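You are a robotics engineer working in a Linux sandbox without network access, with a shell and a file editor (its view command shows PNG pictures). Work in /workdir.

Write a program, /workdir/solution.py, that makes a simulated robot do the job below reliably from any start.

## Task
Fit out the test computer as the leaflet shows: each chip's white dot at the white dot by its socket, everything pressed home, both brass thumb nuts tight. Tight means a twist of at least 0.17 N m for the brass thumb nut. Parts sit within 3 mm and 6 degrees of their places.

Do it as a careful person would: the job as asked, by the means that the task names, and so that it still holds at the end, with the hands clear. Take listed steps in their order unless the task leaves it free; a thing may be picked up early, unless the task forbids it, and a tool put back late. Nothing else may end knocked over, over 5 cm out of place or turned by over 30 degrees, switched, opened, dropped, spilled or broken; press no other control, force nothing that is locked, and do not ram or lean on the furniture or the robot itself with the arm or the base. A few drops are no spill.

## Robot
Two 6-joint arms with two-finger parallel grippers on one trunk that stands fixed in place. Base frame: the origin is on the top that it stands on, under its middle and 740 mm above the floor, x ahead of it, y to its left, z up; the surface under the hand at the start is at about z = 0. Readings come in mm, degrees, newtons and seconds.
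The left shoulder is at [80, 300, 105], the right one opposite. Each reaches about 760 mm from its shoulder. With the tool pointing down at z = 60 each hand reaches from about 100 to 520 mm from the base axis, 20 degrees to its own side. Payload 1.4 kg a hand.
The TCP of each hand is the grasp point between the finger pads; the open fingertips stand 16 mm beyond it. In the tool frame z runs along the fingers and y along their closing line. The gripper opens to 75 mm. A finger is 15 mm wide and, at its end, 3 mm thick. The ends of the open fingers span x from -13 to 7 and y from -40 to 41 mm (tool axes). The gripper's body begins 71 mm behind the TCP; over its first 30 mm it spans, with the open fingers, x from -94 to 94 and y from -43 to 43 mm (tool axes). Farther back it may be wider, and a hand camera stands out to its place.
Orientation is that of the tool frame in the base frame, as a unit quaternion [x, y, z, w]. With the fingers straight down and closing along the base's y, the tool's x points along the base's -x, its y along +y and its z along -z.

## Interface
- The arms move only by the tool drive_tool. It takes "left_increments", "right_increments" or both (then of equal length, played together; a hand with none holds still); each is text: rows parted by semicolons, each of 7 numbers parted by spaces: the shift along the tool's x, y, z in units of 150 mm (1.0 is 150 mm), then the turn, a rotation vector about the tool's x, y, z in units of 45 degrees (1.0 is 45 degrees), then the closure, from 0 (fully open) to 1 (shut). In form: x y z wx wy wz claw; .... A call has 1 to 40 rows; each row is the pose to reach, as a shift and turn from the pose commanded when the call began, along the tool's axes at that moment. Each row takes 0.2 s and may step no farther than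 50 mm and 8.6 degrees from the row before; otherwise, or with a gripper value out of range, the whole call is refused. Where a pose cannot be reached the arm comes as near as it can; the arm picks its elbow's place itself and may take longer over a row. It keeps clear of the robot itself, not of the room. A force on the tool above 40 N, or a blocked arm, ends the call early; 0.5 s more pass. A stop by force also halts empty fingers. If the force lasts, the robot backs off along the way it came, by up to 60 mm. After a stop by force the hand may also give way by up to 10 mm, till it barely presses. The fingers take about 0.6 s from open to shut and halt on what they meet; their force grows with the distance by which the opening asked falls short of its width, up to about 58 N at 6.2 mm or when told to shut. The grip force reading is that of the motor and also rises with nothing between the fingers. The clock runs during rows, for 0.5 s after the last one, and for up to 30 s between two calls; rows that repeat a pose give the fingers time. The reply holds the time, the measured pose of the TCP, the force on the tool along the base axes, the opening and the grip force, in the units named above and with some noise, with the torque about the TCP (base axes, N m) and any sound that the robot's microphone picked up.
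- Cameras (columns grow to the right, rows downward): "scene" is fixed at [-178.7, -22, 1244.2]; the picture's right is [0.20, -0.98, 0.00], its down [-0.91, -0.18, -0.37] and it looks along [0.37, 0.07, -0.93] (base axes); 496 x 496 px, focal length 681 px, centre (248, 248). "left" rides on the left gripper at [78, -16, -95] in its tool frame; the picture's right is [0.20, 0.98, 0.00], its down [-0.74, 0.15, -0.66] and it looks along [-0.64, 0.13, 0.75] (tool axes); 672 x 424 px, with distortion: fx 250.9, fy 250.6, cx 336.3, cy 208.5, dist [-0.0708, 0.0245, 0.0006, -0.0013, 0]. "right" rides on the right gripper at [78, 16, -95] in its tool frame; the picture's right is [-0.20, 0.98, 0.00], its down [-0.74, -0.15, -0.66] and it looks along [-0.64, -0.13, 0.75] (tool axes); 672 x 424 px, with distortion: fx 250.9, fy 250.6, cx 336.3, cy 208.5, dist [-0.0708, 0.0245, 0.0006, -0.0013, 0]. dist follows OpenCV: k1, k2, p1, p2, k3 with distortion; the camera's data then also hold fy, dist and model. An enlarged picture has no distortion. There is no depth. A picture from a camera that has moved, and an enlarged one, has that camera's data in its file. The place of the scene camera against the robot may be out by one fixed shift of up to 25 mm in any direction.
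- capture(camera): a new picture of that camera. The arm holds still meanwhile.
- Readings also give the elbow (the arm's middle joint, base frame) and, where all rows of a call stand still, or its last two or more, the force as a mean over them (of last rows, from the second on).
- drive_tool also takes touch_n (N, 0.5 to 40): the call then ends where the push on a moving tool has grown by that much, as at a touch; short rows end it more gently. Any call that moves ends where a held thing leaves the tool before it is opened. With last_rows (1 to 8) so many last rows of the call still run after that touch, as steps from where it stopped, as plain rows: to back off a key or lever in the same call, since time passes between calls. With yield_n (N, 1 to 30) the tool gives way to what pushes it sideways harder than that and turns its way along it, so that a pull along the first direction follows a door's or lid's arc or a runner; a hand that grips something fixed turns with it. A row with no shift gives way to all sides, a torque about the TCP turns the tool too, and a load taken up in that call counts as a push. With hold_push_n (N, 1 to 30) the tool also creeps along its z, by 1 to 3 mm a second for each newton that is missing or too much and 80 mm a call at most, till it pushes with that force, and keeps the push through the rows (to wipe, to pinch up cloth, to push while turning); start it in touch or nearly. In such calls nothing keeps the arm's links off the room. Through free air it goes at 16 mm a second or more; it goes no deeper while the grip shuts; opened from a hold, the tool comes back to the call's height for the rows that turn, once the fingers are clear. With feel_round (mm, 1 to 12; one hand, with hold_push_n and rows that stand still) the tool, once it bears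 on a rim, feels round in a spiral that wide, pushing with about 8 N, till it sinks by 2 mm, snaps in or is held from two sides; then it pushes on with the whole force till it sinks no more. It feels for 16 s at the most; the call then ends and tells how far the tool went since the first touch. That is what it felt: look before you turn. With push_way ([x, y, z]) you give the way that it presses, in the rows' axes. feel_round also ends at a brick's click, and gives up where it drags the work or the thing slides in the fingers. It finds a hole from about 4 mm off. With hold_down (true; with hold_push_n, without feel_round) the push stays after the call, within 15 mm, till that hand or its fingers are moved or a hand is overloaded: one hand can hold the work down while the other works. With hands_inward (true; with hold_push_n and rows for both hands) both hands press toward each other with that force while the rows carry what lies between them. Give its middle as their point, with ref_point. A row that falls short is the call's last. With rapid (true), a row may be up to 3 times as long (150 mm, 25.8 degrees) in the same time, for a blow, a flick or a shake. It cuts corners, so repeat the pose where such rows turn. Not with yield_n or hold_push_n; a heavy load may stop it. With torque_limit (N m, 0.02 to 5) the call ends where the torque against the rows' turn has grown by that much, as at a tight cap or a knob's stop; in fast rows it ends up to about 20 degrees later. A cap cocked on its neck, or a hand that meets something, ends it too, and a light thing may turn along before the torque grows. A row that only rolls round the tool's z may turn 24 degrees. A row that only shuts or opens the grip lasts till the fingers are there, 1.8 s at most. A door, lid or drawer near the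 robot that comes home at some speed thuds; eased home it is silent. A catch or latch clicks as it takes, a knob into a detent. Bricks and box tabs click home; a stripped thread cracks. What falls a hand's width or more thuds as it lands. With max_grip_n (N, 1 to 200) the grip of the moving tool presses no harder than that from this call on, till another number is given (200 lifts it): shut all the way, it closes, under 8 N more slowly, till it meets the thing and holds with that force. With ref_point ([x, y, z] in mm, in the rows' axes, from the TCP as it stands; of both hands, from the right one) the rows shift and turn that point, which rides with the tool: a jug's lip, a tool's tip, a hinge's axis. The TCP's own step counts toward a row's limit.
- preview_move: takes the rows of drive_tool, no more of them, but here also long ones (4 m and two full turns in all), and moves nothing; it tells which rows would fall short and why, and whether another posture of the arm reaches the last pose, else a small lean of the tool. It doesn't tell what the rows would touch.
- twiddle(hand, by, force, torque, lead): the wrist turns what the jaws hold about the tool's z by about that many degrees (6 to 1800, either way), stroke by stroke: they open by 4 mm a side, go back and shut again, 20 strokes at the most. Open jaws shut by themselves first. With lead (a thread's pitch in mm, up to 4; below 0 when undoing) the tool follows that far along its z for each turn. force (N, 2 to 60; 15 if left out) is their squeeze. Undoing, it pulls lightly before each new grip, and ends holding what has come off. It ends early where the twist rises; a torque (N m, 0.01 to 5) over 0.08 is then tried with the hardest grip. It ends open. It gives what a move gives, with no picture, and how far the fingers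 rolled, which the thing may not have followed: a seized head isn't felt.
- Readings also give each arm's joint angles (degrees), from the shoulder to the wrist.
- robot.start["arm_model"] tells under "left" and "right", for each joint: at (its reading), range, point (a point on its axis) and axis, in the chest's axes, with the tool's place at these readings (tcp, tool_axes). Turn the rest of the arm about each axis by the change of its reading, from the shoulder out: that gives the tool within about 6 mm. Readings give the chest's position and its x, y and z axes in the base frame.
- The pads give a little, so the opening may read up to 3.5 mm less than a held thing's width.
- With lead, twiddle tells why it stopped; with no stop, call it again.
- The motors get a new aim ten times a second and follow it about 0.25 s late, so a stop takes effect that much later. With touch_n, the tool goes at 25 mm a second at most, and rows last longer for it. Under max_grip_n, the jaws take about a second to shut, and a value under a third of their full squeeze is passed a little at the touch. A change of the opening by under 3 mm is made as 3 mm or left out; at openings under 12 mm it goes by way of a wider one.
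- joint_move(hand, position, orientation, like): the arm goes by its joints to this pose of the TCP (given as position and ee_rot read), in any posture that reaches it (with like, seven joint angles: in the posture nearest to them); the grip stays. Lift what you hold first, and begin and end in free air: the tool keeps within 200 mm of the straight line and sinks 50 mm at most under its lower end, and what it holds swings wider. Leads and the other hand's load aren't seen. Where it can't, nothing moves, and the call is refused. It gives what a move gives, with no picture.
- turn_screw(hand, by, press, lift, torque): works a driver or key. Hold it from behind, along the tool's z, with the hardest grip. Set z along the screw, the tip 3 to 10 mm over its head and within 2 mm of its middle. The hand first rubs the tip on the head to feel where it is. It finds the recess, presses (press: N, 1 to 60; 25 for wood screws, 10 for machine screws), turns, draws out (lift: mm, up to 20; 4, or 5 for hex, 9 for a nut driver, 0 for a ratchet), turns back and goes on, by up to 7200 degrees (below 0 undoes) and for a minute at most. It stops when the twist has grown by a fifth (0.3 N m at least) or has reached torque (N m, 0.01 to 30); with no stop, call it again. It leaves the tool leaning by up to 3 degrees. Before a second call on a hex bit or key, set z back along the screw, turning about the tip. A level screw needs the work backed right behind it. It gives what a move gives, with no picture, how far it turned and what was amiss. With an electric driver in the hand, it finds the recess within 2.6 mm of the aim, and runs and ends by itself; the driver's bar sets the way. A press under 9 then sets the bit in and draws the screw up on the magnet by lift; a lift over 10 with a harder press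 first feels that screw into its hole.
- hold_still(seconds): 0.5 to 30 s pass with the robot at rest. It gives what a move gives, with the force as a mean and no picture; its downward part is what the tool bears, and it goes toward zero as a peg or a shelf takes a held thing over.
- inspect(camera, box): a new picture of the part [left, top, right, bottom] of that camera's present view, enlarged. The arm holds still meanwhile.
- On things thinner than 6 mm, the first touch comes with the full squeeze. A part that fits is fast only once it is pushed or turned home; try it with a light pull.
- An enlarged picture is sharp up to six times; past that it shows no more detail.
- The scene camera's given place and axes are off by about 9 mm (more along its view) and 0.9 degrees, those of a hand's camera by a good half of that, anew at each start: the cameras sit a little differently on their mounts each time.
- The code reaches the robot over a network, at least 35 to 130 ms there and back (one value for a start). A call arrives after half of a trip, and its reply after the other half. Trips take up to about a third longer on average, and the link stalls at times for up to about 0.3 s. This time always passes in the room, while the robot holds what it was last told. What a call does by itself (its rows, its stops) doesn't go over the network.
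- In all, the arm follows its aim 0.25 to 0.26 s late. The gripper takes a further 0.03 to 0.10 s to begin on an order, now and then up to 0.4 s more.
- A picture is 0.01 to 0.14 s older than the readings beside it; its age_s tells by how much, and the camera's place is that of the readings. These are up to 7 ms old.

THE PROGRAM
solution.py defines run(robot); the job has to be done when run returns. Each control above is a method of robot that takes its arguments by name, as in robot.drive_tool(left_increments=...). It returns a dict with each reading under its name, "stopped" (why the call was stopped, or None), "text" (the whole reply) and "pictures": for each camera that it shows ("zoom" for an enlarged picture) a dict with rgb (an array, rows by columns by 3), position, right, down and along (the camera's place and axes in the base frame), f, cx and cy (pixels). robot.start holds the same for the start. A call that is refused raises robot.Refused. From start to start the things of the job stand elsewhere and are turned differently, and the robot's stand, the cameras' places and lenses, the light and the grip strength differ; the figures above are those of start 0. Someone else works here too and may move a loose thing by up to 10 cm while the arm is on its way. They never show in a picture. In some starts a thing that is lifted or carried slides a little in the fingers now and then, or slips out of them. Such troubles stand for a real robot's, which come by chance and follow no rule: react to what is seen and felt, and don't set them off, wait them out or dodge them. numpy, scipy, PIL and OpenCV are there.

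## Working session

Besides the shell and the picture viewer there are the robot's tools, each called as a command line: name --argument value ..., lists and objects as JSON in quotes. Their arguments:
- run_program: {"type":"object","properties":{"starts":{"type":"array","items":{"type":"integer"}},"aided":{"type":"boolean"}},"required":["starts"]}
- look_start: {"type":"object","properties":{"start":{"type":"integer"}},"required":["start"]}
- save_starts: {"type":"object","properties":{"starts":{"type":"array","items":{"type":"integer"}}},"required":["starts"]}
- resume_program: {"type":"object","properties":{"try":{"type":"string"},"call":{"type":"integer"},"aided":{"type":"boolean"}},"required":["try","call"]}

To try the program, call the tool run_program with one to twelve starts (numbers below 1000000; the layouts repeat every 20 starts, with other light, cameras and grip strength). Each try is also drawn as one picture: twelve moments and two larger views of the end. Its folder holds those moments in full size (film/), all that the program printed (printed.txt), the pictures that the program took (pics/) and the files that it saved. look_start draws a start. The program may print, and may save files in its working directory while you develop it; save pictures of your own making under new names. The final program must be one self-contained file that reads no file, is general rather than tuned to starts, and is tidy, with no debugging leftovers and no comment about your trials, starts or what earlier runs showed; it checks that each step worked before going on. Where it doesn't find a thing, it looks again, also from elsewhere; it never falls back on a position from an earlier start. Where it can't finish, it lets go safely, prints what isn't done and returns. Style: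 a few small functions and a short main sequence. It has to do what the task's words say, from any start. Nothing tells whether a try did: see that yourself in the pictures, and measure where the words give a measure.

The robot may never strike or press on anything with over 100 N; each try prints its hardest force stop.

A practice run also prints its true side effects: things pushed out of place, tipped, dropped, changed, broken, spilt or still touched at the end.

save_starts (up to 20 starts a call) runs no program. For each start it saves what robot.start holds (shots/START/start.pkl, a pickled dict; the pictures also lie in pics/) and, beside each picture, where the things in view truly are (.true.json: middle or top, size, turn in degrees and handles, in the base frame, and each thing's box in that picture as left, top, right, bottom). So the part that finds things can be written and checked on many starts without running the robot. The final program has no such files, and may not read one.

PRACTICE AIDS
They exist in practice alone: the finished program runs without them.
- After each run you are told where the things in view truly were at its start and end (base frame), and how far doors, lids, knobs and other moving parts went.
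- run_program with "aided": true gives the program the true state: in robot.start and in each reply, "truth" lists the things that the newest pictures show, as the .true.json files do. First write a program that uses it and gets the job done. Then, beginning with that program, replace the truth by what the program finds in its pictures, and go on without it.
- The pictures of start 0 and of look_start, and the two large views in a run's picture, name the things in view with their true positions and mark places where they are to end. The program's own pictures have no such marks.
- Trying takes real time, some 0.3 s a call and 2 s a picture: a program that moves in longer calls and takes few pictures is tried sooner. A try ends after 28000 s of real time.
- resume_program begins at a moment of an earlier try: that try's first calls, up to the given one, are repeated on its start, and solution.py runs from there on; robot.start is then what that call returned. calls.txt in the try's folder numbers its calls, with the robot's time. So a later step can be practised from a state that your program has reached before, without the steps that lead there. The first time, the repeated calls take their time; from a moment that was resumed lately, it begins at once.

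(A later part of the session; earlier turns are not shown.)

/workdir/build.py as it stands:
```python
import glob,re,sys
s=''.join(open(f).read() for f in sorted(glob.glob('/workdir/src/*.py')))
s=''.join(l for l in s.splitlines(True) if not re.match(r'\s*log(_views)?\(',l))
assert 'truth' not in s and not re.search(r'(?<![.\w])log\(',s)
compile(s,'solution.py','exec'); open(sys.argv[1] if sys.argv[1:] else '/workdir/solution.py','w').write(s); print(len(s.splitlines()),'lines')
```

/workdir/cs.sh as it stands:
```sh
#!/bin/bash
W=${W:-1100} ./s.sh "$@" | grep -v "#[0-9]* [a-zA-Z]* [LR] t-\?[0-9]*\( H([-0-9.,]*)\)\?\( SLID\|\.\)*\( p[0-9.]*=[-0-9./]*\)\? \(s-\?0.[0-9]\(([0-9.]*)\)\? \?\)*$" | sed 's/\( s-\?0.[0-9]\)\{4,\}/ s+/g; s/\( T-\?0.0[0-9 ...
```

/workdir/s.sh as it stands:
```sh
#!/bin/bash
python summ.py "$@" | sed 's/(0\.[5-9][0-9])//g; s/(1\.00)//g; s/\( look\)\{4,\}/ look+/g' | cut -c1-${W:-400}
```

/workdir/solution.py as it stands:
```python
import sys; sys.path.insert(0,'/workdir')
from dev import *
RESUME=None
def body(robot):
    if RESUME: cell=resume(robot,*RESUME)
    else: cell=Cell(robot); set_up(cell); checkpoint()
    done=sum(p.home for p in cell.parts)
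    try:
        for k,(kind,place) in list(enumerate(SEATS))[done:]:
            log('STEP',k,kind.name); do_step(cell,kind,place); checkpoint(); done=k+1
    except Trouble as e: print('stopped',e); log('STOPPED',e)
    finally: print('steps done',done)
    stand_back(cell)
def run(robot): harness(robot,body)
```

```bash
cd /workdir && W=700 ./cs.sh '072_*' 2>&1 | head -120; grep -h REPLY runs/072*/log.txt | cut -c1-200 | head -30
```

```text
== 072_start80
267 #5 fuse L t-0 D(-0.8,-0.8) H(-0.9,-0.3,-1.8) stood-109 H(0.1,-0.7,-0.8) stood-50 H(-1.7,1.1,-1.1) stood-1 H(0.8,-1.4,-0.9).. p20=0.3/5.8 s0.3
345 #6 fuse L(DRAG) t-0 look look L t-0 D(0.5,1.2) H(0.8,0.1,2.4) stood-85 H(0.1,-0.8,-1.0) stood-26 H(-2.0,-0.1,-7.3) stood-7 H(-0.1,0.2,0.2).. p20=0.2/5.3 s-0.0
433 #7 heat L t-0 D(-1.5,-1.7)... s-0.6
618 #12 red R t-38 H(-0.6,0.6,-0.8).... <stopped in row 8 (right hand):@656> p26=0.3/6.7 s-0.4
664 #13 yello R t-30 H(-1.5,3.1,-0.3)... <stopped in row 31 (right hand)@691> p26=0.9/6.5 s0.3
783 #16 thumb L t-30 D(-0.7,-1.1) H(-1.3,2.0,-2.4).... p-4=5.5 strokeleft..21 s6.0 s5.6 s5.2 s4.8 s4.4 s3.9 s3.6 s3.1 s2.7 s2.3 s1.9 s1.5 s1.0 s0.6 T0+ T0.16 s0.2 T0.41 s0.3 T0.39
939 #17 thumb R t-30 D(-0.2,0.7) H(-1.3,2.0,-0.9)... p-4=5.8 strokeleft..29 s6.4 s5.8 s5.3 s4.6 s4.1 s3.5 s2.8 s2.4 s1.7 s1.1 s0.5 T0.24 s0.4 T0.39
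== 072_start81
276 #5 fuse L(DRAG) t27 look look L(relay) t-38 D(2.3,5.2) D(-0.2,0.4) L t-0 D(3.0,2.1) D(0.3,0.4) H(-0.2,-0.6,5.6) stood-102 H(0.5,-1.5,5.5) stood-48 H(0.5,0.3,0.9) stood-1 H(0.3,-0.4,0.1)... p20=-0.3/5.0 s0.5 L t-0 H(0.4,-0.3,0.2) SLID... p20=0.2/5.5 s-0.1
440 #6 fuse L(relay) t-15 D(-0.7,-0.7) L t-0 D(2.4,1.1) H(-0.1,-0.1,-0.6) stood-78 H(-0.8,-2.7,-7.1) stood-26 H(-1.1,-0.1,-4.4) stood-4 H(0.4,1.2,3.6).. SLID. p20=-0.9/5.4 s0.1
531 #7 heat L(relay) t-30 !!@536 Lost('the heat sink is not where it was') look look L t-30 D(-0.5,0.1).. s-0.4
887 #16 thumb L t-10 D(0.1,-0.1) H(-1.1,1.6,-1.1)... p-4=5.4 strokeleft..29 s6.0 s6.1 s4.1 s3.4 s2.9 s2.3 s1.8 s1.3 s0.7 s0.1 T0+ T0.13 s-0.5 T0.34 s-0.4 T0.31
1019 #17 thumb L t-0 D(0.0,0.9) H(-0.3,0.9,2.6)... p-4=5.3 strokeleft..29 s5.6 s4.9 s4.2 s4.0 s3.2 s2.9 s2.1 s1.5 s1.0 s0.1 T0+ T0.18 s-0.6 T0.38 s-0.5 T0.49
== 072_start82
264 #5 fuse L t-0 D(2.6,1.4) D(-0.1,-0.5) H(-0.5,-0.4,6.1) stood-73 H(0.6,-1.8,4.6) stood-18 H(1.4,-0.8,5.0) stood-5 H(0.0,-0.0,0.3)... p20=0.6/5.3 s0.2
348 #6 fuse L(DRAG) t13 look look L t-0 D(0.8,0.2) H(-0.8,-0.6,4.8) stood-92 H(1.0,-1.8,5.3) stood-38 H(1.6,-0.2,2.4) stood-2 H(0.1,-0.2,-0.1).. SLID.. p20=0.4/5.2 s-0.1
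444 #7 heat L t-0 D(-0.4,0.3)... s-0.5
782 #16 thumb L t-15 D(-0.1,-0.5) H(-0.7,3.0,-1.0)... p-4=5.6 strokeleft..29 s6.4 s5.5 s5.2 s4.3 s3.9 s3.2 s2.5 s2.1 s1.3 s0.7 s0.1 T0.19 T0.36 s0.3 T0.09 T0.47
898 #17 thumb L t-15 D(-0.3,0.6) H(-0.7,0.9,-0.2)... p-4=6.3 strokeleft..29 s6.0 s5.3 s4.8 s4.2 s3.4 s3.1 s2.6 s1.9 s1.2 s0.6 T0+ T0.20 T0.37 s0.1 T0.15 T0.35
== 072_start83
259 #5 fuse L t-0 D(1.6,1.9) D(0.4,-0.3) H(0.2,0.3,-0.8) stood-78 H(-0.5,-1.6,-3.7) stood-22 H(0.3,0.2,1.1).. p20=0.7/5.4 s0.1 L t-0 H(-0.5,-0.1,0.7).. SLID p20=-0.3/4.9 s-0.2
352 #6 fuse L(relay) t24 D(2.1,0.5) L t-15 D(4.0,4.7) D(-0.0,-0.4) H(-1.0,0.0,-0.5) stood-63 H(-1.2,-0.4,-7.2) stood-10 H(-0.3,0.5,0.3)... p20=-0.4/5.4 s0.2
435 #7 heat L t-0 D(0.0,0.0)... s-0.7
763 #16 thumb L t-10 D(-0.7,0.4) H(-1.0,0.9,-0.6).. p-4=5.4 strokeleft..29 s6.6 s6.1 s5.3 s4.8 s4.2 s3.4 s2.9 s2.2 s1.8 s1.0 s0.3 T0.15 T0.33 s0.3 T0.44
876 #17 thumb L t-0 D(-0.3,-0.4) H(0.5,-0.8,3.0).. p-4=7.2 strokeleft..29 s6.0 s5.3 s4.9 s4.3 s3.6 s3.1 s2.5 s1.8 s1.4 s0.8 s0.1 T0.02 T0.03 T0.12 T0.25 s-0.0 T0.39
== 072_start84
266 #5 fuse L(relay) t-10 D(-1.9,-0.3) R t-0 D(1.9,1.5) D(0.3,-0.3) H(-0.6,-0.2,-2.4) stood-89 H(-0.1,-0.8,-1.0) stood-30 H(-0.2,-0.1,-0.6).. SLID. p20=-0.0/5.8 s-0.2
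346 #6 fuse L(relay) t15 D(1.2,2.0) D(0.2,1.0) L t-0 D(1.6,1.0) H(0.2,0.1,-0.8) stood-88 H(-0.1,-0.1,-4.0) stood-32 H(-0.9,0.2,-4.3) stood-4 H(0.3,0.1,3.7). SLID.... p20=-0.8/5.4 s0.0
451 #7 heat L(relay) t-10 D(0.3,1.2) L t-0 D(0.0,0.1).. s-0.6
816 #16 thumb L t-38 D(-0.3,0.5) H(-2.1,2.9,-2.8).... p-4=5.6 strokeleft..25 s6.1 s5.5 s5.0 s4.5 s4.0 s3.5 s3.1 s2.6 s2.0 s1.5 s1.0 s0.5 T0+ T0.11 T0.37 s0.2 T0.43
953 #17 thumb R t-30 D(-0.4,0.9) H(-1.6,1.3,1.4)... p-4=6.2 strokeleft..29 s5.9 s5.5 s5.0 s4.4 s3.7 s3.3 s2.7 s2.1 s1.5 s0.9 s0.3 T0.35 s0.3 T0.30
== 072_start85
101 #0 proce L t-30.. s3.0 s3.0 !!@136 Trouble('the processor is not home') L t27... s0.0
324 #5 fuse L t-10 D(0.7,1.1) H(0.1,-0.4,-0.7) stood-98 H(0.1,0.8,-2.7) stood-41 H(-0.7,0.0,-3.2) stood-3 H(0.2,-0.2,0.7).. p20=0.2/5.5 s0.1
402 #6 fuse L(relay) t-30 D(-2.0,-1.3) D(-0.1,-0.2) R t-0 D(1.6,2.4) D(0.2,0.1) H(-0.5,-0.5,-4.2) stood-91 H(-1.2,-1.7,-1.9) stood-33 !!@464 Trouble('there is no room to stand the fuse up') look look L t-0 D(1.7,0.8) H(0.0,0.1,1.5) stood-89 H(0.7,-1.5,5.4) stood-34 H(0.8,-0.4,-0.1) stood0 H(-0.1,0.1,-0.1).. p20=0.2/4.9 s-0.0
556 #7 heat L t-10 D(-0.0,0.6)..... s-0.7
832 #14 blue R t-30 H(0.2,0.4,-1.4)... p26=7.7/0.7 H(0.6,-0.5,0.5).... p30=0.5/6.6 s0.4
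934 #16 thumb L t-20 D(0.3,1.2) H(-1.0,1.0,-0.3)..... p-4=5.7 strokeleft..17 s6.0 s5.5 s5.3 s5.0 s4.7 s4.4 s4.1 s3.7 s3.3 s2.9 s2.7 s2.4 s2.0 s1.7 s1.4 s1.0 s0.8 s0.4 T0.02 T0.03 T0.15 T0.23 T0.41 s0.1 T0.36
1111 #17 thumb R t-30 D(0.4,0.8) H(-1.2,1.4,-0.5)... p-4=5.5 strokeleft..29 s6.2 s5.7 s5.2 s4.6 s3.9 s3.4 s2.7 s2.0 s1.4 s0.9 s0.4 T0.15 T0.30 s0.4 T0.31
== 072_start86
265 #5 fuse L t-0 D(1.7,1.6) D(0.2,1.0) H(-0.3,-0.4,4.6) stood-72 H(0.8,-1.4,5.7) stood-18 H(1.3,-0.5,4.9) stood-5 H(0.2,-0.4,-0.3).. p20=0.5/5.5 s0.1
342 #6 fuse R t-0 D(2.0,2.3) D(0.4,-0.1) H(-0.5,-0.5,4.7) stood-92 H(0.6,-1.8,5.3) stood-37 H(0.2,-0.6,-3.0) stood3 H(-0.0,0.0,-0.0)... p20=0.8/5.5 s0.2
426 #7 heat L t-0 D(-1.7,-1.4).... s-0.5
666 #13 yello R t-30 H(-0.3,3.2,0.0). SLID.. <stopped in row 34 (right hand)@694> p26=-0.3/6.6 s-0.1
705 #14 blue R t-30 H(0.1,-0.5,-0.2)... <stopped in row 32 (right hand)@733> p26=0.4/6.6 s0.2
796 #16 thumb L t-30 D(-1.1,-2.9) D(-0.4,-0.6) H(-1.7,1.8,-2.4)... p-4=6.0 strokeleft..21 s5.6 s4.9 s4.7 s4.2 s3.9 s3.5 s3.0 s2.6 s2.3 s1.8 s1.4 s1.3 s0.8 s0.8 s0.4 T0.23 T0.10 T0.36 s0.3 T0.35
956 #17 thumb R t-30 D(-0.1,0.6) H(-1.6,1.5,1.8)... p-4=5.6 strokeleft..29 s6.6 s6.1 s5.4 s5.0 s4.4 s3.6 s3.0 s2.5 s1.9 s1.4 s0.8 <stopped in row 14 (left hand):@1067> s0.8 <stopped in row 13 (left hand):@1076> s0.8 s0.5 T0.26 s0.7 T0.35
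== 072_start87
294 #5 fuse R t-0 D(1.9,1.2) H(-0.1,-0.4,6.2) stood-93 H(0.7,-1.5,5.8) stood-39 H(0.6,-0.1,1.8) stood-2 H(0.1,-0.2,0.1)... p20=0.2/5.2 s0.2
374 #6 fuse L(relay) t-0 D(0.8,0.9) L t-0 D(2.2,2.1) D(0.2,1.0) H(-0.7,-0.0,-0.9) stood-88 H(-0.7,-0.4,-3.5) stood-31 H(-2.4,-0.4,-9.0) stood-9 H(-0.2,-0.3,-1.2).. p20=1.2/5.5 s0.0
464 #7 heat L t-0 D(2.7,3.0) D(-0.1,-0.4).... s-0.6
652 #12 red R t-38 H(1.3,0.5,-0.5) SLID.. <stopped in row 7 (right hand):@682> p26=-0.6/7.0 s-0.2
799 #16 thumb L t-38 D(-0.6,-0.1) H(-1.7,2.6,-2.3)... p-4=6.0 strokeleft..21 s5.9 s5.6 s5.3 s4.8 s4.4 s4.1 s3.5 s3.1 s2.7 s2.3 s1.9 s1.5 s1.0 s0.7 T0+ T0.26 s0.2 T0.23 T0.36
937 #17 thumb R t-30 D(-0.8,0.2) H(-1.5,1.9,-1.6)... p-4=6.1 strokeleft..29 s5.9 s5.4 s4.8 s4.4 s3.8 s3.2 s2.5 s2.0 s1.4 s0.8 s0.3 T0.24 s0.2 T0.29
== 072_start88
254 #5 fuse L(relay) t-38 D(1.9,2.1) D(0.1,1.1) L t-0 D(2.0,2.0) D(0.4,-0.4) H(-0.4,-0.2,5.2) stood-92 H(-1.0,-0.5,-1.2) stood-31 H(0.1,-0.0,0.3)... <None@338> p20=0.5/5.2 s-0.0 L t-0 H(0.3,-0.6,0.4).. p20=0.4/5.0 s0.2
382 #6 fuse L(relay) t-30 D(2.3,3.0) D(-0.0,0.3) L t-0 D(2.3,1.8) D(-0.2,0.5) H(-0.5,-0.3,5.6) stood-93 H(0.1,-1.4,1.7) stood-35 H(0.6,-0.3,-0.7) stood1 H(-0.3,0.3,-0.1)... p20=0.4/5.3 s-0.1
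485 #7 heat L t-0 D(-1.1,-0.5).. s1.2 s1.2 !!@520 Trouble('the heat sink is not home') L t-0 SLID.... s-0.7
821 #15 clamp L t-10 !!@826 Lost('the clamp bar is not where it was') look look look L t-0 H(0.0,-0.4,0.1)... p3.0=0.8/-0.2 s-0.4
874 #16 thumb L t-10 D(-0.1,0.8) H(-1.0,1.0,-1.0).... p-4=5.6 strokeleft..25 s5.6 s5.2 s4.7 s4.3 s3.9 s3.3 s2.7 s2.3 s1.5 s1.0 s0.4 T0+ s0.2 T0+ T0.13 T0.30 s-0.3 T0.40
1014 #17 thumb L t-0 D(0.1,1.2) H(-0.1,0.2,0.2)... p-4=5.6 strokeleft..29 s5.8 s5.2 s4.6 s4.0 s3.5 s3.0 s2.3 s1.7 s1.2 s0.5 T0+ T0.19 s0.1 T0.40 s-0.0 T0.32
== 072_start89
268 #5 fuse L(DRAG) t15 look look L t10 D(0.1,0.5) H(-0.8,0.3,5.6) stood-64 H(0.6,-1.6,3.6) stood-7 H(0.1,-0.2,-0.2).. p20=0.6/5.6 s0.6
343 #6 fuse L(relay) t-10 L t-0 D(1.9,0.8) H(-0.9,-0.5,-0.9) stood-87 H(-8.1,4.1,-13.6) stood-41 H(-3.6,-9.5,-29.6) stood-30 H(-0.9,0.2,-3.8) stood-4 H(-0.1,-0.0,-0.3)... p20=0.6/5.6 s-0.1
452 #7 heat L(relay) t-38 D(-0.8,1.1) L t-0 D(-1.0,0.0)... s-0.6
827 #16 thumb L t-30 D(-1.0,-0.3) H(-2.0,2.3,-2.1)..... p-4=5.7 strokeleft..17 s6.2 s5.6 s5.4 s5.1 s4.7 s4.5 s4.0 s3.9 s3.4 s3.1 s2.9 s2.4 s2.1 s2.0 s1.5 s1.1 s0.9 s0.5 T0+ T0.14 T0.37 s0.4 T0.42
1003 #17 thumb R t-30 D(-0.1,1.4) H(-0.1,0.7,1.5)... p-4=16.5 H(-0.2,0.3,-1.0).... p-4=6.0 strokeleft..29 s6.8 s6.0 s5.6 s5.0 s4.4 s3.8 s3.4 s2.7 s2.1 s1.4 s0.8 s0.7 <stopped in row 13 (left hand):@1147> s0.7 T0.38 s0.7 T0.36
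== 072_start90
270 #5 fuse L(DRAG) t12 look look L(relay) t-0 D(1.7,1.4) D(0.2,-0.1) L t-0 D(2.4,2.3) D(-0.0,0.5) H(0.4,-0.3,4.9) stood-92 H(0.5,-1.5,4.4) stood-36 H(0.4,0.1,0.0) stood-0 H(-0.1,-0.2,-1.0).. p20=-0.2/5.0 s0.2 L t-0 H(-0.1,-0.4,-0.3) SLID... p20=-0.4/5.8 s-0.2
430 #6 fuse L(relay) t-38 !!@433 Lost('the fuse is not where it was') look look look L(DRAG) t0 look look L(relay) t-30 D(2.2,3.3) D(-0.0,-0.0) L t-0 D(0.8,0.4) H(0.2,-0.0,1.9) stood-85 H(-0.2,-0.1,-0.8) stood-26 H(-0.4,-0.6,-2.2).. p20=0.5/5.8 s0.2
543 #7 heat L(relay) t15 D(0.7,1.0) L t-0 D(0.3,0.9)... s-0.6
761 #12 red L t-0 H(-0.3,-0.0,-0.6)... p26=8.5/0.0 H(0.5,-0.2,0.3)..... p30=0.8/5.8 s0.1
944 #16 thumb L t-10 D(-0.5,0.3) H(-0.7,0.9,-0.6).. p-4=6.0 strokeleft..29 s5.3 s5.1 s4.5 s3.9 s3.4 s2.6 s2.0 s1.5 s0.8 s0.2 T0+ T0.17 T0.35 s-0.3 T0.35
1060 #17 thumb L t-10 D(0.0,-0.4) H(-0.7,0.7,-0.6).... p-4=5.9 strokeleft..29 s5.8 s4.6 s4.1 s3.2 s2.7 s2.4 s1.7 s1.0 s0.7 T0+ s-0.2 T0+ T0.18 T0.24 s-0.5 T0.40
== 072_start91
252 #5 fuse L(DRAG) t-0 look look L t-0 D(1.9,1.8) D(0.2,0.5) H(-0.2,-0.5,6.0) stood-73 H(0.5,-1.2,6.4) stood-20 H(2.5,-2.1,7.1) stood-7 H(-0.1,0.0,-0.4).. <None@342> p20=0.5/5.4 s0.4
350 #6 fuse L(DRAG) t30 NOROUTE@360 NOROUTE@360 NOROUTE@360 look look look L(relay) t15 D(3.2,2.1) D(0.6,0.5) L t-0 D(2.4,2.4) D(0.4,-0.4) H(0.1,-0.5,-1.0) stood-88 H(-3.2,-1.4,-12.5) stood-40 H(-1.5,0.4,-6.1) stood-6 H(0.1,-0.0,0.5)... p20=0.1/4.9 s0.3
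469 #7 heat L t-10 D(-1.6,-1.6)... s1.4 s1.3 !!@502 Trouble('the heat sink is not home') L t10.... s-0.4
804 #15 clamp L t-15 H(0.0,-0.0,-0.1).... p3.0=1.2/-0.0 s1.0
842 #16 thumb L t-0 D(0.3,1.0) H(0.1,0.5,2.8)... p-4=6.8 strokeleft..29 s6.0 s5.3 s4.9 s4.2 s3.7 s3.1 s2.4 s2.0 s1.3 s0.7 T0+ T0.23 T0.34 s0.2 T0.43
965 #17 thumb L t-15 D(-0.4,1.3) H(-0.7,3.3,-0.8)... p-4=5.7 strokeleft..29 s5.8 s5.2 s4.8 s4.0 s3.5 s3.0 s2.4 s1.8 s1.2 s0.5 T0+ s0.1 T0.29 s-0.0 T0.25
 656   1250   REPLY drive_tool {} | stopped in row 8 (right hand): the arm was blocked; the commanded pose is now the measured one | right joints allow a turn about the tool's z of: [160.0, -80.0] / s
 691   1308   REPLY drive_tool {} | stopped in row 31 (right hand): the force on the tool passed its limit at 40 N (the readings are from after the stop); the commanded pose is now the measured one | 
 694   1298   REPLY drive_tool {} | stopped in row 34 (right hand): the force on the tool passed its limit at 40 N (the readings are from after the stop); the commanded pose is now the measured one | 
 733   1374   REPLY drive_tool {} | stopped in row 32 (right hand): the force on the tool passed its limit at 40 N (the readings are from after the stop); the commanded pose is now the measured one | 
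1067   2189   REPLY drive_tool {} | stopped in row 14 (left hand): the held thing left the tool; the commanded pose is now the measured one | left joints allow a turn about the tool's z of: [130.0, -1
1076   2214   REPLY drive_tool {} | stopped in row 13 (left hand): the held thing left the tool; the commanded pose is now the measured one | left joints allow a turn about the tool's z of: [140.0, -1
 682   1295   REPLY drive_tool {} | stopped in row 7 (right hand): the arm was blocked; the commanded pose is now the measured one | right joints allow a turn about the tool's z of: [160.0, -80.0] / s
 338    636   REPLY drive_tool {} | None | left hand out of reach, approached as far as the arm can: row 23 (row 23: the arm would meet the robot's body; short by 6.0 mm and 1.0 degrees) / left joints
1147   2407   REPLY drive_tool {} | stopped in row 13 (left hand): the held thing left the tool; the commanded pose is now the measured one | left joints allow a turn about the tool's z of: [140.0, -1
 342    659   REPLY drive_tool {} | None | left hand out of reach, approached as far as the arm can: row 16 (row 16: the arm would meet the robot's body; short by 5.0 mm and 1.0 degrees) / left joints
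```

```bash
cd /workdir && python build.py && wc solution.py && python -m pyflakes solution.py; head -60 solution.py
```

```text
2045 lines
  2045  13932 105649 solution.py
"""Fits out the test computer: chips, fuses, heat sink, memory, cards, clamp bar and thumb nuts.

Every thing is a small set of coloured convex solids. Poses are found by laying the edges of these
solids over a picture; the same fits calibrate the arms and steer each part into its seat.
Lengths are in mm; poses are 4 x 4 matrices in the base frame, with the table top at z = 0.
"""
import contextlib
import functools
import itertools
from collections import Counter
from dataclasses import dataclass

import cv2
import numpy as np
from numpy.linalg import inv, norm
from scipy.optimize import least_squares
from scipy.spatial import ConvexHull
from scipy.spatial.transform import Rotation


# ---------------------------------------------------------------- poses

def pose(at=(0, 0, 0), turn=(0, 0, 0)):
    """The pose with this origin, turned by this rotation vector (degrees)."""
    matrix = np.eye(4)
    matrix[:3, :3] = cv2.Rodrigues(np.radians(np.array(turn, float)))[0]
    matrix[:3, 3] = at
    return matrix


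def flat(x, y, z=0.0, yaw=0.0):
    return pose((x, y, z), (0, 0, yaw))


def turn_of(matrix):
    return Rotation.from_matrix(matrix[:3, :3]).as_rotvec(degrees=True)


def heading(vector):
    return np.degrees(np.arctan2(vector[1], vector[0]))


def carry(matrix, points):
    return np.asarray(points, float) @ matrix[:3, :3].T + matrix[:3, 3]


def between(a, b, share):
    step = inv(a) @ b
    return a @ pose(share * step[:3, 3], share * turn_of(step))


def raised(matrix, height):
    return flat(0, 0, height) @ matrix


def gap(a, b):
    """Shift and turn from pose a to pose b, along the base axes."""
    return np.r_[b[:3, 3] - a[:3, 3], turn_of(b @ inv(a))]
python3.13: No module named pyflakes
```

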